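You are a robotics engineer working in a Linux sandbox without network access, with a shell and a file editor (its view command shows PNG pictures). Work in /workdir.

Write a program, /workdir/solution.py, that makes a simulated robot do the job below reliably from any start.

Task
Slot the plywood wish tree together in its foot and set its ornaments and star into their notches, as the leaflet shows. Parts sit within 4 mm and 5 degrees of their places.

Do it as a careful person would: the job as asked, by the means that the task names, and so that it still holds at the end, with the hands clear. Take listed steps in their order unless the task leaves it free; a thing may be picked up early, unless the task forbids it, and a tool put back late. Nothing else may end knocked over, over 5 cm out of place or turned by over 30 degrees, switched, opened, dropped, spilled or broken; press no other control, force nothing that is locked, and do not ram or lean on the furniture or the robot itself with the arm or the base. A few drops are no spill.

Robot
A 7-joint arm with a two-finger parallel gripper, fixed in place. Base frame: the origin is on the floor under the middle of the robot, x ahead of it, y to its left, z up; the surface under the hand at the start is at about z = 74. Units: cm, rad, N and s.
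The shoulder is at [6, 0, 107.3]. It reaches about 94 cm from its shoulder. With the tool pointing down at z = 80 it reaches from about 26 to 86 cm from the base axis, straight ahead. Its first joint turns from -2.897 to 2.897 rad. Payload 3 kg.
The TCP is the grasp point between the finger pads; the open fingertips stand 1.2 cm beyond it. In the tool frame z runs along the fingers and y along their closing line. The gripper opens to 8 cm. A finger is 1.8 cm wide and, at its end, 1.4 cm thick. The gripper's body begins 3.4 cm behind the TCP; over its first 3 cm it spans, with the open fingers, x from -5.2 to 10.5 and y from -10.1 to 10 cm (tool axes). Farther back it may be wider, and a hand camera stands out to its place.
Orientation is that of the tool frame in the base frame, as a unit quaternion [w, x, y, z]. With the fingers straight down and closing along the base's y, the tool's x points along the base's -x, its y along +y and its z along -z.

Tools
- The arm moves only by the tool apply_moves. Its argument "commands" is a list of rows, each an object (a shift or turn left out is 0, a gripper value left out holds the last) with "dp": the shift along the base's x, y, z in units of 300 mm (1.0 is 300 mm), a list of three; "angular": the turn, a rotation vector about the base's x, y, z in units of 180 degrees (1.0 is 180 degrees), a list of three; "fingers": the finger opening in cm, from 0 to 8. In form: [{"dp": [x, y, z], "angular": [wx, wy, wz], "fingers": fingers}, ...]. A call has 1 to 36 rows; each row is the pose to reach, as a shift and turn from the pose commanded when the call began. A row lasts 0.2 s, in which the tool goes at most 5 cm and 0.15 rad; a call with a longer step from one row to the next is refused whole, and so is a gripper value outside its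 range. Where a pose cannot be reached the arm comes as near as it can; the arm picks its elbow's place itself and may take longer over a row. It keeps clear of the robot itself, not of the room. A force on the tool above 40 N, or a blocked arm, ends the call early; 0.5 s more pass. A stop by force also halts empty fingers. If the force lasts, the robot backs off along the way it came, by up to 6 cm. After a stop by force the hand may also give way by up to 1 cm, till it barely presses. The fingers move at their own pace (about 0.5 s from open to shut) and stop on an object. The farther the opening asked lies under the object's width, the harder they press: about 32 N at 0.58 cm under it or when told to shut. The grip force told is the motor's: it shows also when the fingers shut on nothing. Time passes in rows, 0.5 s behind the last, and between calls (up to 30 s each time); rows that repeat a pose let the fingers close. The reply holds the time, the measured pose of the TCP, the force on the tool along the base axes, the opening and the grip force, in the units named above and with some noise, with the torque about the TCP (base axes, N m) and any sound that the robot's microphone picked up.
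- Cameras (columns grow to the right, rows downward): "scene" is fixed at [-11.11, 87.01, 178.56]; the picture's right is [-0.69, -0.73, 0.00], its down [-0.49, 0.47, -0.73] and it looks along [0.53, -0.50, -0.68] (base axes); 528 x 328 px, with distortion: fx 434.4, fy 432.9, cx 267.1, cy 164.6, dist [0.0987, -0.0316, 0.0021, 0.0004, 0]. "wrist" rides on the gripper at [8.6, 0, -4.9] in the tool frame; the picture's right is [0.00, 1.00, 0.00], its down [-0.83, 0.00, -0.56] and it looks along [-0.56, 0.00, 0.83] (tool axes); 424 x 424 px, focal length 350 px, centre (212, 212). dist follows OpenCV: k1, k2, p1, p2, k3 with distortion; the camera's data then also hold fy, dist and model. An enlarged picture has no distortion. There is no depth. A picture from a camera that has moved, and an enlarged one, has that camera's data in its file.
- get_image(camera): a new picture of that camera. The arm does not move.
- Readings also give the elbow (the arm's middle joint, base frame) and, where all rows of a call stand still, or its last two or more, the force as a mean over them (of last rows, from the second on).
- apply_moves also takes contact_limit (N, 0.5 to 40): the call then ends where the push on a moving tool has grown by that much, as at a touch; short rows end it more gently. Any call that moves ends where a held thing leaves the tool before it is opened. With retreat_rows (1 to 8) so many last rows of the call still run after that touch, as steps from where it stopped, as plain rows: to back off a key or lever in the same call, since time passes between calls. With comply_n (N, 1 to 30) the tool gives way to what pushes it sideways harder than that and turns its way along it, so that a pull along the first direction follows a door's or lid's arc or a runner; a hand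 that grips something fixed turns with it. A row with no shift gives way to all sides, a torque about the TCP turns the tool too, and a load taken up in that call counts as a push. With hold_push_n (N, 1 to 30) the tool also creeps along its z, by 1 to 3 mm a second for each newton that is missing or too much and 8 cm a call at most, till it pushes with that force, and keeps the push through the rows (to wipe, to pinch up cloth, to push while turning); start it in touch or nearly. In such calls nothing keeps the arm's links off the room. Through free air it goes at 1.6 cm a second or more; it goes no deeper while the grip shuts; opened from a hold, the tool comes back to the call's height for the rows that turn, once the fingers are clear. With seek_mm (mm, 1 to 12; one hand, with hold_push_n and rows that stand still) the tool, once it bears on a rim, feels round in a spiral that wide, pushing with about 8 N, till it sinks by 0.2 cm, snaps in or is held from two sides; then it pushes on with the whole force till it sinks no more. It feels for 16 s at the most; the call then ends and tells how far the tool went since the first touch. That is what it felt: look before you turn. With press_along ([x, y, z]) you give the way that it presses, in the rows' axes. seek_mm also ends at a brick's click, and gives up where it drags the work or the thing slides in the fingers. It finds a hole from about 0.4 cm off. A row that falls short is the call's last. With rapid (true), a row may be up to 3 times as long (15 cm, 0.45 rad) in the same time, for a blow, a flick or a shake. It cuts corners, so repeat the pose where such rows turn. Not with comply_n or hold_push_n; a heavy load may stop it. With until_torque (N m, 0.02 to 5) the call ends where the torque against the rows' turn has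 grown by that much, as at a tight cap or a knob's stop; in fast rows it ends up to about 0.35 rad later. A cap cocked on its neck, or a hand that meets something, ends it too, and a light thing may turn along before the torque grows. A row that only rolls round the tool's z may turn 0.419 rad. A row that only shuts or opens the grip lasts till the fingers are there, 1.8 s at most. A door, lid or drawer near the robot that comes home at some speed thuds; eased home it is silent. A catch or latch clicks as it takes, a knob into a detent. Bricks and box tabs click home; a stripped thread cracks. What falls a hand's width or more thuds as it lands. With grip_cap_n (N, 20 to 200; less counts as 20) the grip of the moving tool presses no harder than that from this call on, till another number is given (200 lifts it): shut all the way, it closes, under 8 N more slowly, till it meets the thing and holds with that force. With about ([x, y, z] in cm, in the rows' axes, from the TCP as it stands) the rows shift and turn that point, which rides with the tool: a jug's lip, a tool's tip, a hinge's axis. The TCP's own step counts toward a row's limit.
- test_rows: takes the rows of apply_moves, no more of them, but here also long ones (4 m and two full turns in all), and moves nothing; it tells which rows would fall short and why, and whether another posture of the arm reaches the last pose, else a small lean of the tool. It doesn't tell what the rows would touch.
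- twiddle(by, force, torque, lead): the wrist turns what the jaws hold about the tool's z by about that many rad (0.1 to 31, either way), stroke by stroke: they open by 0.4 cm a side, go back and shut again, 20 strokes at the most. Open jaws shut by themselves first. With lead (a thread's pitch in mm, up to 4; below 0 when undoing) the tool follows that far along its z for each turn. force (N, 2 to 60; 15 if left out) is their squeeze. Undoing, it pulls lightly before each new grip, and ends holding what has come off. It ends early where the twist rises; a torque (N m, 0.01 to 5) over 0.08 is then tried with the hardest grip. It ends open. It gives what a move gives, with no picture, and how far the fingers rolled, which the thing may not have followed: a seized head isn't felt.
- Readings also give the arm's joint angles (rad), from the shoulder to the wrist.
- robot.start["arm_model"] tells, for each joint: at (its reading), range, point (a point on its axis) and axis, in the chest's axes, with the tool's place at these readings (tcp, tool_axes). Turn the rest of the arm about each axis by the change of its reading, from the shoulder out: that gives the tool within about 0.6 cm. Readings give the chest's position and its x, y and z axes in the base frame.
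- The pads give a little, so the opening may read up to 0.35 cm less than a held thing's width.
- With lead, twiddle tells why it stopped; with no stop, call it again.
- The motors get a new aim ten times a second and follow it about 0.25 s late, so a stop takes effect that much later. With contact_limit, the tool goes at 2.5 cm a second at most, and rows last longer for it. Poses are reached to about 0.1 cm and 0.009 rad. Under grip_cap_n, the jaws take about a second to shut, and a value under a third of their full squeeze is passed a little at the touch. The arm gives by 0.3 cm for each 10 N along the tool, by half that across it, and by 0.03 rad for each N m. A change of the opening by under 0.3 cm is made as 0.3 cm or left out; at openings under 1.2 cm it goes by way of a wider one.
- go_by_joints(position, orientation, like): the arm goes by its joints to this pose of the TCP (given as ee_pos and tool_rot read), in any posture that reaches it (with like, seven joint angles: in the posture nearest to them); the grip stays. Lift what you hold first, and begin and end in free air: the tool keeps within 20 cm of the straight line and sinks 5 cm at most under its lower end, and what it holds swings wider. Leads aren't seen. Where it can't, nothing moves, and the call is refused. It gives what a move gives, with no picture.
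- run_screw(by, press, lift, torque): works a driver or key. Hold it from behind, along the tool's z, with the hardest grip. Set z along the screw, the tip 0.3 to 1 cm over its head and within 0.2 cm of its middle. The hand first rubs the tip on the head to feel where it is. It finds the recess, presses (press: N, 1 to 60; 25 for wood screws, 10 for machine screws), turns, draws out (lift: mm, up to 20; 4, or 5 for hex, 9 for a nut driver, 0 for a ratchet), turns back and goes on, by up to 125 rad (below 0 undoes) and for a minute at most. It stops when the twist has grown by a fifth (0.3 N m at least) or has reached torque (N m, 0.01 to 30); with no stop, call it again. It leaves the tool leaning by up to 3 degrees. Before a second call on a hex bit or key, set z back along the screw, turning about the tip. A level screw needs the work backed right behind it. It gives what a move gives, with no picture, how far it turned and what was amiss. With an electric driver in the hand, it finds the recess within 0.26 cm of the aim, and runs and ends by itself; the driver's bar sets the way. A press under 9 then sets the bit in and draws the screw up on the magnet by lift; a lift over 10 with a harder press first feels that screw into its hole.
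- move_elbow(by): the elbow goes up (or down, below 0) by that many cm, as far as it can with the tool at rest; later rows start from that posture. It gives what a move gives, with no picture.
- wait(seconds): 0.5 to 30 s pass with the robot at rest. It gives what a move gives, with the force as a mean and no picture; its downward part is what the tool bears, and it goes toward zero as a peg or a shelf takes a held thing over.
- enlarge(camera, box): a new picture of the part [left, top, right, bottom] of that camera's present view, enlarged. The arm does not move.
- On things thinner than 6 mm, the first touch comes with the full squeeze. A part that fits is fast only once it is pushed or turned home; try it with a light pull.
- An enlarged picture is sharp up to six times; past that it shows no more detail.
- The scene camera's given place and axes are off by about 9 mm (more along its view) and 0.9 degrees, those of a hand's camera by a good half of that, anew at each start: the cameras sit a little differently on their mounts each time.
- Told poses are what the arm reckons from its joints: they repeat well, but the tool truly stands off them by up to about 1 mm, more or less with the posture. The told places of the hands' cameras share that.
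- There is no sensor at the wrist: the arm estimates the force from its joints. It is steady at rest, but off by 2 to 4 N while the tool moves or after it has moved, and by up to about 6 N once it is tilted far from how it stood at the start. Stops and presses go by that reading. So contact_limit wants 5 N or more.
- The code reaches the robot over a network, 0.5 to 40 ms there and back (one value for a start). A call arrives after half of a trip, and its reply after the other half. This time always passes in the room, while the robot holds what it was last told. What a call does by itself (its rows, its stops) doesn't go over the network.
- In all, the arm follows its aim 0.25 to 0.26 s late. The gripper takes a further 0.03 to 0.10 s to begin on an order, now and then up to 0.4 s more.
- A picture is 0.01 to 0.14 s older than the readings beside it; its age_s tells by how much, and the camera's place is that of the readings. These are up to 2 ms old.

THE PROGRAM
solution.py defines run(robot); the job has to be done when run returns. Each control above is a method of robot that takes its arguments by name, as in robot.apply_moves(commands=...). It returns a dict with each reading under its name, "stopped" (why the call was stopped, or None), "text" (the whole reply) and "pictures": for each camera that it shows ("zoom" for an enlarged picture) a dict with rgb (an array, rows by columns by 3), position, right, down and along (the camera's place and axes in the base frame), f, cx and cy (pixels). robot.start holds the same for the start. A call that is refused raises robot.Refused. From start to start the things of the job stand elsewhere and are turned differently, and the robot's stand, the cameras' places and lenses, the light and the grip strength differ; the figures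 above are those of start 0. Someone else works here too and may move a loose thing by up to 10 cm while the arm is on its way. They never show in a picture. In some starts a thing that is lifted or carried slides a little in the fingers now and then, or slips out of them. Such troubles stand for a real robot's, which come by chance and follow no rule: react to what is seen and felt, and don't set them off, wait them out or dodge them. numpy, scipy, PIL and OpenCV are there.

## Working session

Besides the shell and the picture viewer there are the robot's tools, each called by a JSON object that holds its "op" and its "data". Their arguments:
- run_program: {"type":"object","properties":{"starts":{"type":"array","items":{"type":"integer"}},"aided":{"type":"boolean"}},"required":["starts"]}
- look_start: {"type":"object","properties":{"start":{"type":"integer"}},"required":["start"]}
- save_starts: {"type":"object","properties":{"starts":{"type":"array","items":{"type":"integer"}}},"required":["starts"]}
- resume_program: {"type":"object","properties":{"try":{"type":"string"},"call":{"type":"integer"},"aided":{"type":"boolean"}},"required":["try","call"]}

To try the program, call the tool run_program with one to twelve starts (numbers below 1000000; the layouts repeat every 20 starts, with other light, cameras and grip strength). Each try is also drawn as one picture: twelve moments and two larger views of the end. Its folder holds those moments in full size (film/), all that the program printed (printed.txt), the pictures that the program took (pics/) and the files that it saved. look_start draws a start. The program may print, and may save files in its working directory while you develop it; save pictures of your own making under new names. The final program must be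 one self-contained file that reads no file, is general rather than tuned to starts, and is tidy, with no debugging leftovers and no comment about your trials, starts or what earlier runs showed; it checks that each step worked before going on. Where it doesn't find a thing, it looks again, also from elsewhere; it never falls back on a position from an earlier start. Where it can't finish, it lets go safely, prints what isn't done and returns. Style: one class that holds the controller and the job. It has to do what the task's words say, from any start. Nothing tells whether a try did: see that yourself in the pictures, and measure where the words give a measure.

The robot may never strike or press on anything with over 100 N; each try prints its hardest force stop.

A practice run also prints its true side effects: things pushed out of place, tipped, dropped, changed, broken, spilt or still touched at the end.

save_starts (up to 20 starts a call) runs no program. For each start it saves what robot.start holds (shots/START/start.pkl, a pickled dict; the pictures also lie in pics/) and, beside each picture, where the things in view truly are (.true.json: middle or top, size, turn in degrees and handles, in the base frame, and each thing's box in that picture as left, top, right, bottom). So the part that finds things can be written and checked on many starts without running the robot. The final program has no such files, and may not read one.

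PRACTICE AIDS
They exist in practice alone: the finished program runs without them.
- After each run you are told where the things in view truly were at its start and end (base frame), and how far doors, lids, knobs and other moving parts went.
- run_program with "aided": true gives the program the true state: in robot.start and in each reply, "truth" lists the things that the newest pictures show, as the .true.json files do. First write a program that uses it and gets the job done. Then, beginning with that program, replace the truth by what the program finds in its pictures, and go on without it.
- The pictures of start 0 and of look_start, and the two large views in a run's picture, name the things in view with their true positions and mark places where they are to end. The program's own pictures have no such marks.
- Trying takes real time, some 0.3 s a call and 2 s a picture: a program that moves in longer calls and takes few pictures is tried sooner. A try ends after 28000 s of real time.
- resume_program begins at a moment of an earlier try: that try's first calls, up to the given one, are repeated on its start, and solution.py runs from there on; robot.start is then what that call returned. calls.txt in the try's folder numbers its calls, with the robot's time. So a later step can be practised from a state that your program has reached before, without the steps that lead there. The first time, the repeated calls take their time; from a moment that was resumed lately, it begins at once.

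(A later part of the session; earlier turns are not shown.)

{"op": "run_program", "data": {"starts": [141,147,148,149,153,154,155,156]}}

```text
start 141: the program ran to its end; ended at 140 s after 114 calls; force stops 0; side effects: none; picture: runs/035_start141/film.png
truly, at the start (base frame, cm): tree foot middle [52.7, 23.5, 75.3], turned 82.0 degrees; light green tree panel middle [72.8, 51.0, 83.1], turned -116.0 degrees; dark green tree panel middle [65.9, 8.3, 84.9], turned -88.0 degrees; ball ornament middle [59.7, 56.3, 76.9], turned -94.0 degrees; bell ornament middle [59.3, 49.8, 76.9], turned -94.0 degrees; parcel ornament middle [58.9, 43.2, 76.9], turned -94.0 degrees; parcel ornament middle [55.1, 9.3, 76.9], turned -99.0 degrees; star ornament middle [54.1, 2.8, 77.4], turned -99.0 degrees; ball ornament middle [53.0, -3.8, 76.9], turned -99.0 degrees; bell ornament middle [52.0, -10.3, 76.9], turned -99.0 degrees; ornament holder middle [53.6, -0.5, 74.8], turned -99.0 degrees; panel holder middle [65.9, 8.3, 75.2], turned -88.0 degrees; ornament holder middle [59.3, 49.8, 74.8], turned -94.0 degrees
truly, at the end (base frame, cm): tree foot middle [52.7, 23.5, 75.3], turned 82.0 degrees; light green tree panel middle [52.7, 23.5, 83.3], turned -98.0 degrees; dark green tree panel middle [65.9, 8.3, 84.9], turned -88.0 degrees; ball ornament middle [59.7, 56.3, 76.9], turned -94.0 degrees; bell ornament middle [59.3, 49.8, 76.9], turned -94.0 degrees; parcel ornament middle [58.9, 43.2, 76.9], turned -94.0 degrees; parcel ornament middle [55.1, 9.3, 76.9], turned -99.0 degrees; star ornament middle [54.1, 2.8, 77.4], turned -99.0 degrees; ball ornament middle [53.0, -3.8, 76.9], turned -99.0 degrees; bell ornament middle [52.0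, -10.3, 76.9], turned -99.0 degrees
['da', 'fo', 'ho', 'ho', 'le', 'li', 'lo', 'sh'] [-0.79  0.12  0.52] 73.95
the tree is finished
filled li

start 147: the program ran to its end; ended at 118 s after 100 calls; force stops 0; side effects: none; picture: runs/035_start147/film.png
truly, at the start (base frame, cm): tree foot middle [71.9, 33.2, 75.3], turned -85.0 degrees; light green tree panel middle [69.6, 58.3, 83.1], turned -71.0 degrees; dark green tree panel middle [70.6, -0.4, 84.9], turned -96.0 degrees; ball ornament middle [57.1, 56.7, 76.9], turned -89.0 degrees; bell ornament middle [57.2, 50.1, 76.9], turned -89.0 degrees; parcel ornament middle [57.3, 43.5, 76.9], turned -89.0 degrees; parcel ornament middle [41.6, 28.1, 76.9], turned -70.0 degrees; star ornament middle [43.8, 21.8, 77.4], turned -70.0 degrees; ball ornament middle [46.0, 15.6, 76.9], turned -70.0 degrees; bell ornament middle [48.2, 9.4, 76.9], turned -70.0 degrees; ornament holder middle [57.2, 50.1, 74.8], turned -89.0 degrees; ornament holder middle [44.9, 18.7, 74.8], turned -70.0 degrees; panel holder middle [69.6, 58.3, 75.2], turned -71.0 degrees
truly, at the end (base frame, cm): tree foot middle [71.9, 33.2, 75.3], turned -85.0 degrees; light green tree panel middle [71.9, 33.2, 83.3], turned -85.0 degrees; dark green tree panel middle [70.6, -0.4, 84.9], turned -96.0 degrees; ball ornament middle [57.1, 56.7, 76.9], turned -89.0 degrees; bell ornament middle [57.2, 50.1, 76.9], turned -89.0 degrees; parcel ornament middle [57.3, 43.5, 76.9], turned -89.0 degrees; parcel ornament middle [41.6, 28.1, 76.9], turned -70.0 degrees; star ornament middle [43.8, 21.8, 77.4], turned -70.0 degrees; ball ornament middle [46.0, 15.6, 76.9], turned -70.0 degrees; bell ornament middle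 [48.2, 9.4, 76.9], turned -70.0 degrees; ornament holder middle [44.9, 18.7, 74.8], turned -70.0 degrees
['da', 'fo', 'ho', 'ho', 'li', 'lo', 'sh'] [ 0.83  0.53 -0.84] 74.03
the tree is finished
filled li

start 148: the program ran to its end; ended at 190 s after 157 calls; force stops 0; side effects: none; picture: runs/035_start148/film.png
truly, at the start (base frame, cm): tree foot middle [37.2, 64.7, 75.3], turned -33.0 degrees; light green tree panel middle [23.2, 82.5, 83.1], turned -15.0 degrees; dark green tree panel middle [55.3, 46.1, 84.9], turned -49.0 degrees; ball ornament middle [6.4, 76.5, 76.9], turned -39.0 degrees; bell ornament middle [11.5, 72.4, 76.9], turned -39.0 degrees; parcel ornament middle [16.6, 68.2, 76.9], turned -39.0 degrees; parcel ornament middle [39.9, 47.7, 76.9], turned -47.0 degrees; star ornament middle [44.4, 42.9, 77.4], turned -47.0 degrees; ball ornament middle [49.0, 38.1, 76.9], turned -47.0 degrees; bell ornament middle [53.5, 33.3, 76.9], turned -47.0 degrees; ornament holder middle [46.7, 40.5, 74.8], turned -47.0 degrees; panel holder middle [55.3, 46.1, 75.2], turned -49.0 degrees
truly, at the end (base frame, cm): tree foot middle [30.8, 66.3, 75.3], turned -31.0 degrees; light green tree panel middle [30.5, 66.0, 83.3], turned -31.0 degrees; dark green tree panel middle [55.3, 46.1, 84.9], turned -49.0 degrees; ball ornament middle [6.4, 76.5, 76.9], turned -39.0 degrees; bell ornament middle [11.5, 72.4, 76.9], turned -39.0 degrees; parcel ornament middle [16.6, 68.2, 76.9], turned -39.0 degrees; parcel ornament middle [39.9, 47.7, 76.9], turned -47.0 degrees; star ornament middle [44.4, 42.9, 77.4], turned -47.0 degrees; ball ornament middle [49.0, 38.1, 76.9], turned -47.0 degrees; bell ornament middle [53.5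, 33.3, 76.9], turned -47.0 degrees
setback: the tree is not where it was
['da', 'fo', 'ho', 'ho', 'le', 'li', 'lo', 'sh'] [-0.07 -0.94 -0.84] 73.1
the tree is finished
filled li

start 149: the program ran to its end; ended at 164 s after 145 calls; force stops 0; side effects: none; picture: runs/035_start149/film.png
truly, at the start (base frame, cm): tree foot middle [45.6, 65.6, 75.3], turned -35.0 degrees; light green tree panel middle [32.9, 82.9, 83.1], turned -58.0 degrees; dark green tree panel middle [65.8, 47.0, 84.9], turned -69.0 degrees; ball ornament middle [18.3, 73.1, 76.9], turned -53.0 degrees; bell ornament middle [22.4, 67.9, 76.9], turned -53.0 degrees; parcel ornament middle [26.4, 62.6, 76.9], turned -53.0 degrees; parcel ornament middle [36.1, 44.8, 76.9], turned -44.0 degrees; star ornament middle [40.8, 40.2, 77.4], turned -44.0 degrees; ball ornament middle [45.6, 35.6, 76.9], turned -44.0 degrees; bell ornament middle [50.4, 31.0, 76.9], turned -44.0 degrees; ornament holder middle [43.2, 37.9, 74.8], turned -44.0 degrees; ornament holder middle [22.4, 67.9, 74.8], turned -53.0 degrees
truly, at the end (base frame, cm): tree foot middle [45.6, 65.6, 75.3], turned -35.0 degrees; light green tree panel middle [45.7, 65.5, 83.3], turned -35.0 degrees; dark green tree panel middle [65.8, 47.0, 84.9], turned -69.0 degrees; ball ornament middle [18.3, 73.1, 76.9], turned -53.0 degrees; bell ornament middle [22.4, 67.9, 76.9], turned -53.0 degrees; parcel ornament middle [26.4, 62.6, 76.9], turned -53.0 degrees; parcel ornament middle [36.1, 44.8, 76.9], turned -44.0 degrees; star ornament middle [40.8, 40.2, 77.4], turned -44.0 degrees; ball ornament middle [45.6, 35.6, 76.9], turned -44.0 degrees; bell ornament middle [50.4, 31.0, 76.9], turned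 -44.0 degrees
['da', 'fo', 'ho', 'ho', 'li', 'lo', 'sh'] [-0.25  0.17 -2.47] 74.03
the tree is finished
filled li

start 153: the program ran to its end; ended at 159 s after 134 calls; force stops 0; side effects: none; picture: runs/035_start153/film.png
truly, at the start (base frame, cm): tree foot middle [73.1, 20.7, 75.3], turned -150.0 degrees; light green tree panel middle [68.7, 49.9, 83.1], turned -101.0 degrees; dark green tree panel middle [67.2, -3.9, 84.9], turned -80.0 degrees; ball ornament middle [57.1, 50.9, 76.9], turned -103.0 degrees; bell ornament middle [55.6, 44.5, 76.9], turned -103.0 degrees; parcel ornament middle [54.1, 38.1, 76.9], turned -103.0 degrees; parcel ornament middle [51.4, 19.3, 76.9], turned -118.0 degrees; star ornament middle [48.3, 13.5, 77.4], turned -118.0 degrees; ball ornament middle [45.1, 7.7, 76.9], turned -118.0 degrees; bell ornament middle [42.0, 1.9, 76.9], turned -118.0 degrees; ornament holder middle [46.7, 10.6, 74.8], turned -118.0 degrees; panel holder middle [67.2, -3.9, 75.2], turned -80.0 degrees
truly, at the end (base frame, cm): tree foot middle [73.1, 20.7, 75.3], turned -150.0 degrees; light green tree panel middle [73.2, 20.7, 83.3], turned 30.0 degrees; dark green tree panel middle [67.2, -3.9, 84.9], turned -80.0 degrees; ball ornament middle [57.1, 50.9, 76.9], turned -103.0 degrees; bell ornament middle [55.6, 44.5, 76.9], turned -103.0 degrees; parcel ornament middle [54.1, 38.1, 76.9], turned -103.0 degrees; parcel ornament middle [51.4, 19.3, 76.9], turned -118.0 degrees; star ornament middle [48.3, 13.5, 77.4], turned -118.0 degrees; ball ornament middle [45.1, 7.7, 76.9], turned -118.0 degrees; bell ornament middle [42.0, 1.9, 76.9], turned -118.0 degrees; ornament holder middle [46.7, 10.6,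 74.8], turned -118.0 degrees
['da', 'fo', 'ho', 'ho', 'le', 'li', 'lo', 'sh'] [-0.53  0.26 -3.04] 74.03
the tree is finished
filled li

start 154: the program ran to its end; ended at 146 s after 123 calls; force stops 0; side effects: none; picture: runs/035_start154/film.png
truly, at the start (base frame, cm): tree foot middle [67.6, 32.1, 75.3], turned 149.0 degrees; light green tree panel middle [70.1, 57.5, 83.1], turned -101.0 degrees; dark green tree panel middle [66.3, 4.7, 84.9], turned -80.0 degrees; ball ornament middle [56.8, 62.6, 76.9], turned -82.0 degrees; bell ornament middle [57.6, 56.1, 76.9], turned -82.0 degrees; parcel ornament middle [58.5, 49.5, 76.9], turned -82.0 degrees; parcel ornament middle [53.6, 11.0, 76.9], turned -88.0 degrees; star ornament middle [53.8, 4.4, 77.4], turned -88.0 degrees; ball ornament middle [54.0, -2.2, 76.9], turned -88.0 degrees; bell ornament middle [54.3, -8.8, 76.9], turned -88.0 degrees; ornament holder middle [53.9, 1.1, 74.8], turned -88.0 degrees; panel holder middle [66.3, 4.7, 75.2], turned -80.0 degrees
truly, at the end (base frame, cm): tree foot middle [67.6, 32.1, 75.3], turned 149.0 degrees; light green tree panel middle [67.6, 32.1, 83.3], turned -31.0 degrees; dark green tree panel middle [66.3, 4.7, 84.9], turned -80.0 degrees; ball ornament middle [56.8, 62.6, 76.9], turned -82.0 degrees; bell ornament middle [57.6, 56.1, 76.9], turned -82.0 degrees; parcel ornament middle [58.5, 49.5, 76.9], turned -82.0 degrees; parcel ornament middle [53.6, 11.0, 76.9], turned -88.0 degrees; star ornament middle [53.8, 4.4, 77.4], turned -88.0 degrees; ball ornament middle [54.0, -2.2, 76.9], turned -88.0 degrees; bell ornament middle [54.3, -8.8, 76.9], turned -88.0 degrees
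['da', 'fo', 'ho', 'ho', 'le', 'li', 'lo', 'sh'] [ 0.24 -0.   -1.19] 74.03
the tree is finished
filled li

start 155: the program ran to its end; ended at 123 s after 103 calls; force stops 0; side effects: none; picture: runs/035_start155/film.png
truly, at the start (base frame, cm): tree foot middle [76.0, 25.1, 75.3], turned 96.0 degrees; light green tree panel middle [76.0, 53.8, 83.1], turned -63.0 degrees; dark green tree panel middle [73.0, -1.6, 84.9], turned -60.0 degrees; ball ornament middle [52.5, 48.1, 76.9], turned -56.0 degrees; bell ornament middle [56.2, 42.7, 76.9], turned -56.0 degrees; parcel ornament middle [59.9, 37.2, 76.9], turned -56.0 degrees; parcel ornament middle [53.2, 17.9, 76.9], turned -109.0 degrees; star ornament middle [51.0, 11.7, 77.4], turned -109.0 degrees; ball ornament middle [48.8, 5.5, 76.9], turned -109.0 degrees; bell ornament middle [46.6, -0.8, 76.9], turned -109.0 degrees; ornament holder middle [56.2, 42.7, 74.8], turned -56.0 degrees; ornament holder middle [49.9, 8.6, 74.8], turned -109.0 degrees
truly, at the end (base frame, cm): tree foot middle [76.0, 25.1, 75.3], turned 96.0 degrees; light green tree panel middle [75.9, 25.2, 83.3], turned -84.0 degrees; dark green tree panel middle [73.0, -1.6, 84.9], turned -60.0 degrees; ball ornament middle [52.5, 48.1, 76.9], turned -56.0 degrees; bell ornament middle [56.2, 42.7, 76.9], turned -56.0 degrees; parcel ornament middle [59.9, 37.2, 76.9], turned -56.0 degrees; parcel ornament middle [53.2, 17.9, 76.9], turned -109.0 degrees; star ornament middle [51.0, 11.7, 77.4], turned -109.0 degrees; ball ornament middle [48.8, 5.5, 76.9], turned -109.0 degrees; bell ornament middle [46.6, -0.8, 76.9], turned -109.0 degrees
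['da', 'fo', 'ho', 'ho', 'le', 'li', 'lo', 'sh'] [-0.25 -0.27 -1.34] 74.0
the tree is finished
filled li

start 156: the program ran to its end; ended at 160 s after 133 calls; force stops 0; side effects: none; picture: runs/035_start156/film.png
truly, at the start (base frame, cm): tree foot middle [64.8, 9.6, 75.3], turned 178.0 degrees; light green tree panel middle [64.2, 41.9, 83.1], turned -122.0 degrees; dark green tree panel middle [80.8, -12.9, 84.9], turned -91.0 degrees; ball ornament middle [42.8, 34.4, 76.9], turned -97.0 degrees; bell ornament middle [42.0, 27.9, 76.9], turned -97.0 degrees; parcel ornament middle [41.1, 21.3, 76.9], turned -97.0 degrees; parcel ornament middle [51.8, 9.4, 76.9], turned -106.0 degrees; star ornament middle [50.0, 3.0, 77.4], turned -106.0 degrees; ball ornament middle [48.2, -3.3, 76.9], turned -106.0 degrees; bell ornament middle [46.4, -9.7, 76.9], turned -106.0 degrees; ornament holder middle [49.1, -0.2, 74.8], turned -106.0 degrees
truly, at the end (base frame, cm): tree foot middle [64.8, 9.6, 75.3], turned 178.0 degrees; light green tree panel middle [64.7, 9.6, 83.3], turned -2.0 degrees; dark green tree panel middle [80.8, -12.9, 84.9], turned -91.0 degrees; ball ornament middle [42.8, 34.4, 76.9], turned -97.0 degrees; bell ornament middle [42.0, 27.9, 76.9], turned -97.0 degrees; parcel ornament middle [41.1, 21.3, 76.9], turned -97.0 degrees; parcel ornament middle [51.8, 9.4, 76.9], turned -106.0 degrees; star ornament middle [50.0, 3.0, 77.4], turned -106.0 degrees; ball ornament middle [48.2, -3.3, 76.9], turned -106.0 degrees; bell ornament middle [46.4, -9.7, 76.9], turned -106.0 degrees; ornament holder middle [49.1, -0.2, 74.8], turned -106.0 degrees
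['da', 'fo', 'ho', 'ho', 'le', 'li', 'lo', 'sh'] [ 0.02  0.03 -1.82] 74.0
the tree is finished
filled li
```

```bash
cd /workdir && awk '$1>=44 && $1<=66' runs/035_start148/log.txt | grep -v "TEST\|fit\|ok " | cut -c1-110; grep -c "leaflet" runs/035*/log.txt | tr '\n' ' '; echo; grep "leaflet" runs/035_start14[79]/log.txt; for f in runs/0{28,34}*/log.txt; do grep "detect leaflet" $f | awk '{printf "%s ",$5}'; echo -n "| "; done
```

```text
  45      at [26.55 60.66 92.53] e [-0.01 -0.03 -0.03] [0 0 0] F [2.8, -0.9, 0.3] w 8.0 q [ 1.08  0.4   0.2   
  48      at [33.5  54.81 90.78] e [ 0.02 -0.01 -0.01] [0 1 2] F [1.9, 1.1, 0.3] w 8.0 q [ 0.72  0.35  0.36  2
  48    >solve_camera foot  76.60 1.00
  48     <solve_camera 0.49
  48    >feel_top foot
  52       at [38.38 59.06 81.74] e [ 0.01 -0.04 -0.01] [1 1 0] F [2.5, -2.3, 0.4] w 0.0 q [ 0.68  0.78  0.45 
  55       at [38.35 59.09 78.72] e [-0.02 -0.01  0.07] [1 1 0] F [1.8, -0.2, 0.1] w 0.0 q [ 0.69  0.84  0.42 
  56       at [38.38 59.1  78.45] e [0.01 0.   0.  ] [1 1 0] F [1.1, 0.1, 0.0] w 0.0 
  57       at [38.35 59.11 78.28] e [-0.02  0.01  0.03] [1 1 0] F [2.0, -0.2, -0.5] w 0.0 
  58       at [38.37 59.1  78.08] e [0.   0.   0.03] [1 1 0] F [1.7, -0.1, -0.1] w 0.0 
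  59       at [38.36 59.1  77.88] e [-0.01  0.    0.03] [1 1 0] F [3.4, -1.4, 0.4] w 0.0 
  60       at [38.36 59.1  77.67] e [-0.01  0.    0.02] [1 1 0] F [2.8, -0.7, -0.1] w 0.0 
  62       at [38.35 59.09 77.49] e [-0.02 -0.01  0.04] [1 1 0] F [3.5, 0.6, 0.5] w 0.0 
  63       at [38.36 59.08 77.29] e [-0.01 -0.02  0.04] [1 1 0] F [2.7, 1.2, 2.2] w 0.0 
  64       at [38.37 59.09 77.11] e [ 0.   -0.01  0.06] [1 1 0] F [2.9, 0.0, 0.8] w 0.0 
  65       at [38.35 59.11 76.9 ] e [-0.02  0.01  0.05] [1 1 0] F [2.8, -1.5, -0.8] w 0.0 
runs/035_start141/log.txt:3 runs/035_start147/log.txt:1 runs/035_start148/log.txt:2 runs/035_start149/log.txt:2 runs/035_start153/log.txt:2 runs/035_start154/log.txt:2 runs/035_start155/log.txt:3 runs/035_start156/log.txt:3 
runs/035_start147/log.txt:  22   detect leaflet v1 0.47 [110.13  27.01  87.81]
runs/035_start149/log.txt:  21   detect leaflet v1 0.46 [61.82 78.87 88.67]
runs/035_start149/log.txt:  21   detect leaflet v5 0.61 [84.68 81.5  87.36]
0.87 0.97 | 0.46 0.49 | 0.86 0.68 | 0.86 0.62 | 0.94 0.54 | 1.00 0.48 | 1.00 | 0.84 | 0.59 | 0.98 | 0.96 0.46 | 0.93 | 0.85 | 1.00 | 0.93 | 0.94 0.97 0.94 0.97 0.94 0.96 0.94 0.97 0.51 0.96 0.94 0.96 0.94 0.96 | 0.96 | 0.91 | 1.00 | 0.97 | 0.82 1.00 | 0.93 0.57 | 0.65 0.47 | 0.95 | 
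```

```bash
cd /workdir && ls dev && wc -l dev/p*.py && cat dev/build.sh && cat dev/p1_head.py
```

```text
base.py
bias.py
build.sh
collect.py
core.py
crops.py
ed.py
explore1.py
hand.py
layouts.pkl
lg.sh
m.png
m2.png
mont.py
off.py
p0_arm.py
p1_head.py
p2_vision.py
p3_job.py
pts.pkl
r_o3.png
r_o4.png
r_o5.png
r_o7.png
r_p1.png
r_p2.png
reach.py
rect.py
rf.py
rf2.py
seatoff.py
sheet0.png
sheet1.png
sim.py
simp.py
sinks.py
slips.py
state.py
stats.py
story.py
t1.py
t2.py
t3.py
t4.py
t5.py
tail.py
vw.py
wsheet.png
z.py
  259 dev/p0_arm.py
  323 dev/p1_head.py
  258 dev/p2_vision.py
  952 dev/p3_job.py
 1792 total
cd /workdir; cat dev/p1_head.py dev/p0_arm.py dev/p2_vision.py dev/p3_job.py > dev/core.py
if [ "$1" = final ]; then cp dev/core.py solution.py; else cat dev/core.py dev/tail.py > solution.py; [ -n "$1" ] && echo "DROPS, NDROPS, SEED = $1" >> solution.py; fi
python3 -c "import solution" && wc -l solution.py
"""Slots the plywood wish tree together and sets its ornaments and star, as the leaflet shows.

Every thing is a flat slab of known outline. The wrist camera finds a slab by its colour and
measures it by laying the outline on the picture's edges: on the table, in the hand and on the
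tree. Parts are held by their cut edges, which keeps the wide hand off the tree and turns their
face to the camera. The tree is turned on the table to bring its far branches within reach.

Units are cm and rad; poses are 4 x 4 matrices in the base frame. In a part's own frame x runs
across it, y up from its lower end and z out of its face.
"""
from contextlib import suppress
from itertools import chain, islice, product
from types import SimpleNamespace

import cv2
import numpy as np
from scipy.optimize import least_squares
from scipy.spatial.transform import Rotation

UP = np.array([0.0, 0.0, 1.0])
SDF_CELL = 0.05


def pose(position=(0, 0, 0), rotation=np.eye(3)):
    result = np.eye(4)
    result[:3, :3], result[:3, 3] = rotation, position
    return result


def turn(axis, angle):
    return pose(rotation=Rotation.from_euler(axis, angle).as_matrix())


def inverse(frame):
    return pose(-frame[:3, :3].T @ frame[:3, 3], frame[:3, :3].T)


def apply(frame, points):
    return np.asarray(points, float) @ frame[:3, :3].T + frame[:3, 3]


def rotation_vector(matrix):
    return Rotation.from_matrix(matrix[:3, :3]).as_rotvec()


def rotation_matrix(vector):
    return cv2.Rodrigues(np.asarray(vector, float))[0]


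def shifted(frame, shift):
    return pose(shift) @ frame


def wrap(angle):
    return (angle + np.pi) % (2 * np.pi) - np.pi


def bearing(vector):
    return np.arctan2(vector[1], vector[0])


def level(frame, height):
    """The frame's place and heading, at this height and with its z straight up."""
    return pose((*frame[:2, 3], height)) @ turn('z', bearing(frame[:3, 0]))


def mirrored(half):
    """The closed outline of a symmetric part from its right half, listed from the bottom up."""
    return half + [(-x, y) for x, y in reversed(half)]


def rectangle(width, height):
    return mirrored([(width / 2, -height / 2), (width / 2, height / 2)])


def slab(thickness, *loops, grain=0.5):
    """A flat shape from its outline (anticlockwise) and holes (clockwise).

    It holds points and outward normals along the rim, points inside the face, a cloud of
    surface points about `grain` apart, and a grid of signed distances to the outline.
    """
    loops = [np.array(loop, float) for loop in loops]
    rim, normals = [], []
    for loop in loops:
        for start, end in zip(loop, np.roll(loop, -1, axis=0)):
            length = np.linalg.norm(end - start)
            count = max(1, int(length / (grain / 5)))
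            for share in (np.arange(count) + 0.5) / count if length > 0.12 else ():
                rim.append(start + share * (end - start))
                normals.append(np.array([end[1] - start[1], start[0] - end[0]]) / length)
    rim, corner = np.array(rim), loops[0].min(0) - 3
    face = np.zeros(((loops[0].max(0) + 3 - corner) / SDF_CELL).astype(int)[::-1], np.uint8)
    cv2.fillPoly(face, [np.round((loop - corner) / SDF_CELL).astype(np.int32) for loop in loops], 1)
    distance = SDF_CELL * (cv2.distanceTransform(1 - face, cv2.DIST_L2, 5)
                           - cv2.distanceTransform(face, cv2.DIST_L2, 5))
    stride = int(grain / SDF_CELL)
    inner = np.argwhere(distance[::stride, ::stride] < -0.2)[:, ::-1] * stride * SDF_CELL + corner
    wall = np.vstack([rim[::5], *loops])
    layers = np.linspace(-0.5, 0.5, int(thickness / grain) + 2) * thickness
    cloud = [np.c_[points, np.full(len(points), z)]
             for points, heights in ((wall, layers), (inner[::2], layers[[0, -1]])) for z in heights]
    centre = np.append(inner.mean(0), 0)
    return SimpleNamespace(half=thickness / 2, outline=loops[0], rim=rim, normals=np.array(normals),
                           inner=inner, cloud=np.vstack(cloud), distance=distance, corner=corner,
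                           centre=centre, radius=np.linalg.norm(wall - centre[:2], axis=1).max())


def outline_distance(shape, points):
    """Signed distance of points (x, y in the shape's frame) from its outline; below 0 inside."""
    cells = np.round((points[..., :2] - shape.corner) / SDF_CELL)
    within = np.clip(cells, 0, np.array(shape.distance.shape[::-1]) - 1).astype(int)
    return (shape.distance[within[..., 1], within[..., 0]]
            + SDF_CELL * np.linalg.norm(cells - within, axis=-1))


def thin_out(count, most):
    return np.unique(np.linspace(0, count - 1, min(count, most)).astype(int))


def colour_code(rgb):
    """Red against green, green against blue, and brightness, all on a log scale."""
    logs = np.log(rgb + 8)
    return np.stack([logs[..., 0] - logs[..., 1], logs[..., 1] - logs[..., 2], logs.mean(-1)], -1)


def likeness(codes, colour, tolerance):
    return np.exp(-0.5 * (((codes - colour) / tolerance) ** 2).sum(-1))


def sample(image, pixels):
    pixels = np.nan_to_num(pixels).astype(np.float32)
    return cv2.remap(image, pixels[..., 0], pixels[..., 1], cv2.INTER_LINEAR)


# The kit. Both panels share their lower branches; each half outline starts on the middle line.
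PLY = 0.6
LOWER_TIERS = [(10.8, 2.7), (10.8, 5.48), (9.73, 5.67), (9.53, 5.4), (9.53, 4.6), (8.87, 4.6), (8.87, 5.43),
               (8.6, 5.86), (7.8, 6.0), (4.4, 9.0), (7.2, 8.5), (7.2, 11.2)]
TOP_TIER = [(4.3, 11.7), (2.0, 14.2), (3.8, 13.9)]
ORNAMENT_SLOT = [(0.33, 1.3), (0.33, 0.32), (0.54, 0)]
OUTLINES = {
    'light': [(3.8, 0), (4.0, 0.33), (4.0, 3.58), *LOWER_TIERS, (6.12, 11.39), (5.93, 11.12), (5.93, 10.3),
              (5.27, 10.3), (5.27, 11.14), (5.02, 11.57), *TOP_TIER, (1.3, 16.6), (0.53, 16.6),
              (0.33, 16.28), (0.33, 9.2)],
    'dark': [(0.33, 9.22), (0.33, 0.37), (0.53, 0), (2.4, 0), (2.6, 0.35), (2.6, 3.6), *LOWER_TIERS, *TOP_TIER,
             (1.1, 18.0), (1.1, 20.3), (0.53, 20.3), (0.33, 19.98), (0.33, 19.2)],
    'ball': [*ORNAMENT_SLOT, (0.98, 0.1), (1.47, 0.47), (1.82, 0.93), (2.02, 1.41), (2.08, 1.93), (2.0, 2.6),
             (1.61, 3.32), (1.07, 3.76), (0.5, 4.0), (0.5, 4.5)],
    'bell': [*ORNAMENT_SLOT, (2.1, 0), (2.1, 0.4), (1.6, 1.1), (1.4, 2.8), (1.1, 3.5), (0.4, 3.9), (0.4, 4.5)],
    'parcel': [*ORNAMENT_SLOT, (1.7, 0), (1.7, 3.2), (0.5, 3.2), (1.3, 3.8), (1.0, 4.4), (0, 3.8)],
    'star': [(0.33, 2.0), (0.33, 1.0), (0.53, 0.72), (0.53, 0.57), (1.46, 0), (1.91, 0), (1.44, 1.97),
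             (2.85, 3.18), (2.85, 3.51), (0.89, 3.66), (0.14, 5.47)],
}
CROSS = mirrored([(0.34, -2.68), (0.34, -0.34), (4.08, -0.34), (4.08, 0.34), (0.34, 0.34), (0.34, 2.68)])
SHAPES = {kind: slab(PLY, mirrored(half), grain=0.5 if kind in ('light', 'dark') else 0.25)
          for kind, half in OUTLINES.items()}
SHAPES.update(foot=slab(2.6, rectangle(14, 14), CROSS[::-1]), holder=slab(2.4, rectangle(12, 7)),
              long_rack=slab(1.6, rectangle(26.4, 4.5)), short_rack=slab(1.6, rectangle(19.8, 4.5)),
              leaflet=slab(0.2, rectangle(42, 29.7), grain=2.0))

PANELS = 'light', 'dark'
ORNAMENTS = 'ball', 'bell', 'star', 'parcel'
RACK_SLOTS = {'long_rack': (-9.9, -3.3, 3.3, 9.9), 'short_rack': (-6.6, 0, 6.6)}


def new_thing(kind, place):
    return SimpleNamespace(kind=kind, shape=SHAPES[kind], pose=place, quality=0.0, stand=None)


def middle_of(thing):
    return apply(thing.pose, thing.shape.centre)


def among(thing, group):
    return any(thing is member for member in group)


# Face colours as colour codes less the table's, with their tolerances.
WOOD = (0.02, 0.16, 0.35), (0.1, 0.1, 0.2)
COLOURS = {'light': ((-0.44, 0.63, -0.3), (0.16, 0.25, 1)), 'dark': ((-0.76, 0.29, -0.9), (0.22, 0.2, 1)),
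           'ball': ((1.2, 0.1, -0.8), (0.4, 0.3, 1)), 'bell': ((-0.62, -0.68, -0.55), (0.25, 0.3, 1)),
           'star': ((0.15, 1.27, -0.3), (0.15, 0.4, 1)), 'parcel': ((-0.1, -0.08, 0.4), (0.06, 0.07, 0.3)),
           'leaflet': ((-0.14, -0.13, 0.55), (0.08, 0.08, 0.25)),
           'foot': WOOD, 'holder': WOOD, 'long_rack': WOOD, 'short_rack': WOOD}
SHADES = {'parcel': (0.6, 1.2, 1.9)}  # The white parcel is all but the table's colour when in the shade.

# Ways to rest: the ranges of the face's slope, of the turn in its plane and of the height over the table.
FLAT = (0, 0), (0, 0), (0, 0)
STANDING = (np.pi / 2, np.pi / 2), (0, 0), (0.75, 0.75)
LEANING = (1.1, 1.1), (0, 0), (0, 0)
FALLEN = (0, 1.6), (-np.pi, np.pi), (0, 2.6)

# How far a fit may shift and turn a thing, along and about the axes that are given with it.
ON_TABLE = 2, 2, 1, 0.01, 0.01, 0.3
UPRIGHT = 2, 2, 0.5, 0.02, 0.02, 0.3
FREE = 2, 2, 2, 0.3, 0.3, 0.3
IN_SLOT = 0.4, 0.4, 0.15, 0.04, 0.04, 0.08
IN_HAND = 0.5, 0.2, 0.5, 0.05, 0.1, 0.015
LYING = 1, 1, 0.03, 0.005, 0.005, 0.3
IN_SEAT = 0.5, 0.5, 0.5, 0.1, 0.1, 0.1
SWUNG = 2, 2, 0.15, 0.003, 0.003, 0.3
NUDGED = 1, 1, 0.1, 0.002, 0.002, 0.05
SLID = 1, 0.4, 1, 0.2, 0.2, 0.05

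# The hand, in the tool frame.
FINGER = slab(1.85, [(0, -3.4), (2.6, -3.4), (2.6, -2.3), (1.48, -0.55), (1.48, 1.2), (0, 1.2)], grain=0.3)
SIDE_ON = turn('x', np.pi / 2)
HAND = [(slab(20.5, mirrored([(3, -10.5), (2.5, -8), (1.85, -3.4)]), grain=1.0), SIDE_ON),
        (slab(2.8, [(-5.2, -8.2), (3, -10), (9, -8.4), (11, -6.9), (9.5, -4.8), (7.5, -6.1), (0, -4.4),
                    (-5.2, -4.4)], grain=0.7), SIDE_ON),
        (slab(3.5, [(8.8 * np.cos(a), 8.8 * np.sin(a)) for a in np.arange(12) * np.pi / 6], grain=1.5),
         pose((0, 0, -12.75))),
        (slab(14, [(5.5 * np.cos(a), 5.5 * np.sin(a)) for a in np.arange(12) * np.pi / 6], grain=1.5),
         pose((0, 0, -21)))]
PADDING = 0.5
WRIST_BENDS = 0.2, -0.4  # A straight wrist may flip over, so it is kept bent unless there is no other way.
DOWNWARD = turn('y', np.pi)
CAMERA_PITCH = 0.6
ACROSS = turn('y', np.pi / 2)
FACES = np.eye(4), turn('y', np.pi)

# Points on the finger pads (tool x, z) that a grip may use.
MIDDLE, TIP, CORNER = (0, 0.33), (0, 1.2), (-0.78, 1.06)
BEFORE_FACE = pose(rotation=[[0, -1, 0], [0, 0, -1], [1, 0, 0]])
SWIVEL, SLIDE = 0.95, 0.6  # How far a panel turns and slides between the fingers as it is stood up.


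def new_grip(tool, width, opening, shallow=False, rock=np.eye(4)):
    """A hold: the tool's pose on the part as it is taken, and as it is carried.

    A shallow hold reaches down to whatever the part lies on.
    """
    return SimpleNamespace(tool=tool, carried=tool, lever=0, width=width, opening=opening, shallow=shallow, rock=rock)


def lifted(place, grip):
    """Where the hand is when it has taken a part up from this pose."""
    raised = place @ turn('x', np.arctan2(place[2, 2], place[2, 1])) if grip.lever else place
    return shifted(raised @ grip.carried, 2.5 * UP)


def grips(height, pad, width, opening, tilts, rocks=(0,)):
    """Holds on a part's cut edges: the pads' point lies at the height and the camera is before the face.

    The hand leans toward the face by a tilt. A rock leans it sideways, and the part follows as the
    fingers close. Both are in degrees.
    """
    point = pose((0, height, 0))
    return [new_grip(point @ turn('x', np.radians(tilt)) @ BEFORE_FACE @ pose((-pad[0], 0, -pad[1])),
                     width, opening, pad is CORNER, point @ turn('z', np.radians(rock)) @ inverse(point))
            for rock, tilt in product(rocks, tilts)]


def lying_grips(*places):
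    """Slanted holds on a lying part, at a height and width each, from which it can still be set in."""
    return [grip for height, width in places
            for grip in grips(height, CORNER, width, min(8, width + 1), (50, 60))]


def raising_grip(height, width):
    """A hold from above on a lying panel, in which it swivels as it is stood up."""
    taken, carried = grips(height, (0, 0.9), width, min(8, width + 1), (90, 90 - np.degrees(SWIVEL)))
    taken.shallow, taken.carried, taken.lever = True, shifted(carried.tool, (0, -SLIDE, 0)), height
    return taken


# The holds from which each part can be set in, in order of preference. A bell's tapering body would
# be squeezed out of the fingers, so it is held by its cap.
ROCKS = 8, -8, 15, -15
GRIPS = {
    'light': grips(13.9, MIDDLE, 7.55, 8, (10, 20, 28, 36, 45, 52)) + [raising_grip(13.9, 7.55)],
    'dark': grips(19.15, MIDDLE, 2.2, 4, (0, 10, 20, 30, 40)) + [raising_grip(19.15, 2.2)],
    'ball': grips(2.15, MIDDLE, 4.15, 5.2, (30, 36)) + grips(4.07, TIP, 1.0, 2.2, (18, 26))
            + grips(4.17, TIP, 1.0, 2.2, (18,), ROCKS) + lying_grips((1.95, 4.15)),
    'bell': grips(3.98, TIP, 0.8, 2.2, (18, 26)) + grips(4.08, TIP, 0.8, 2.2, (18,), ROCKS)
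            + lying_grips((0.3, 4.2), (4.45, 0.8)),
    'parcel': grips(2.6, MIDDLE, 3.4, 4.2, (25, 18, 32)) + grips(2.6, MIDDLE, 3.4, 3.9, (25, 18))
              + lying_grips((2.3, 3.4)),
    'star': grips(3.35, MIDDLE, 5.7, 6.5, (10, 0, 20, 30)) + lying_grips((3.35, 5.7)),
}

# Pairs of opposite edges by which a fallen part can be moved: middle (x, y), direction in degrees, width.
BRANCH_ENDS = [(-10.3, 4.15, 90, 2.85), (10.3, 4.15, 90, 2.85)]
PINCHES = {
    'light': [(0, 13.9, 0, 7.55), *BRANCH_ENDS],
    'dark': [(0, 2.6, 0, 5.2), (0, 19.15, 0, 2.2), (0, 13.9, 0, 7.55), *BRANCH_ENDS],
    'ball': [(0, 1.95, 0, 4.15), (0, 2.25, 90, 4.5), (0, 1.95, 25, 4.15), (0, 1.95, -25, 4.15)],
    'bell': [(0, 2.25, 90, 4.5), (0, 0.2, 0, 4.2), (0, 4.8, 0, 0.8)],
    'parcel': [(0, 2.0, 0, 3.4), (0, 2.2, 90, 4.35), (0, 0.6, 0, 3.4)],
    'star': [(0, 3.35, 0, 5.7), (0, 2.9, 90, 5.15), (0.85, 2.73, 108, 5.7), (-0.85, 2.73, 72, 5.7),
             (0.52, 1.72, 36, 5.7), (-0.52, 1.72, 144, 5.7)],
}


# How the hand may lean from straight down, about its y and x, to shove a fallen part.
LEANS = (0, 0), (0.35, 0), (-0.35, 0), (0, 0.35), (0, -0.35), (-0.7, 0), (-0.35, 0.3), (-0.35, -0.3), (-1.0, 0)


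def turning_grip(top, tilt):
    """A hold on both faces of a panel's top, which does not twist out of the fingers."""
    return new_grip(pose((0, top - 2.1, 0)) @ ACROSS @ turn('x', np.radians(tilt)) @ BEFORE_FACE, PLY, 2.4)


def star_of_shifts(*lengths):
    return [np.zeros(3)] + [length * turn('z', k * np.pi / 4)[:3, 0] for length in lengths for k in range(8)]


# How the hand may step aside as it rises, a fallen part be shoved, and the tree be slid as it is turned.
SIDEWAYS = star_of_shifts(6)
PULLS = star_of_shifts(5)[1:]
SHIFTS = star_of_shifts(1.5, 3, 4.5)

# The leaflet's steps. A seat: the part, its pose on the foot, and the heights above that from which
# it is lined up, one for each slot that it has to enter on its way down.
ON_FOOT = {'light': pose((0, 0, -0.3)) @ SIDE_ON, 'dark': pose((0, 0, -0.3)) @ SIDE_ON @ ACROSS}
STEPS = [
    [('light', ON_FOOT['light'], (2.9,))],
    [('dark', ON_FOOT['dark'], (17.9, 10.5, 8.7, 2.9))],
    [(kind, ON_FOOT[panel] @ pose((x, 3.3, 0)) @ ACROSS, (3.5,))
     for kind, panel in (('bell', 'dark'), ('ball', 'light')) for x in (-9.2, 9.2)],
    [('parcel', ON_FOOT['light'] @ pose((x, 9.0, 0)) @ ACROSS, (3.5,)) for x in (-5.6, 5.6)],
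    [('star', ON_FOOT['dark'] @ pose((0, 17.2, 0)) @ ACROSS, (4.0,))],
]
```

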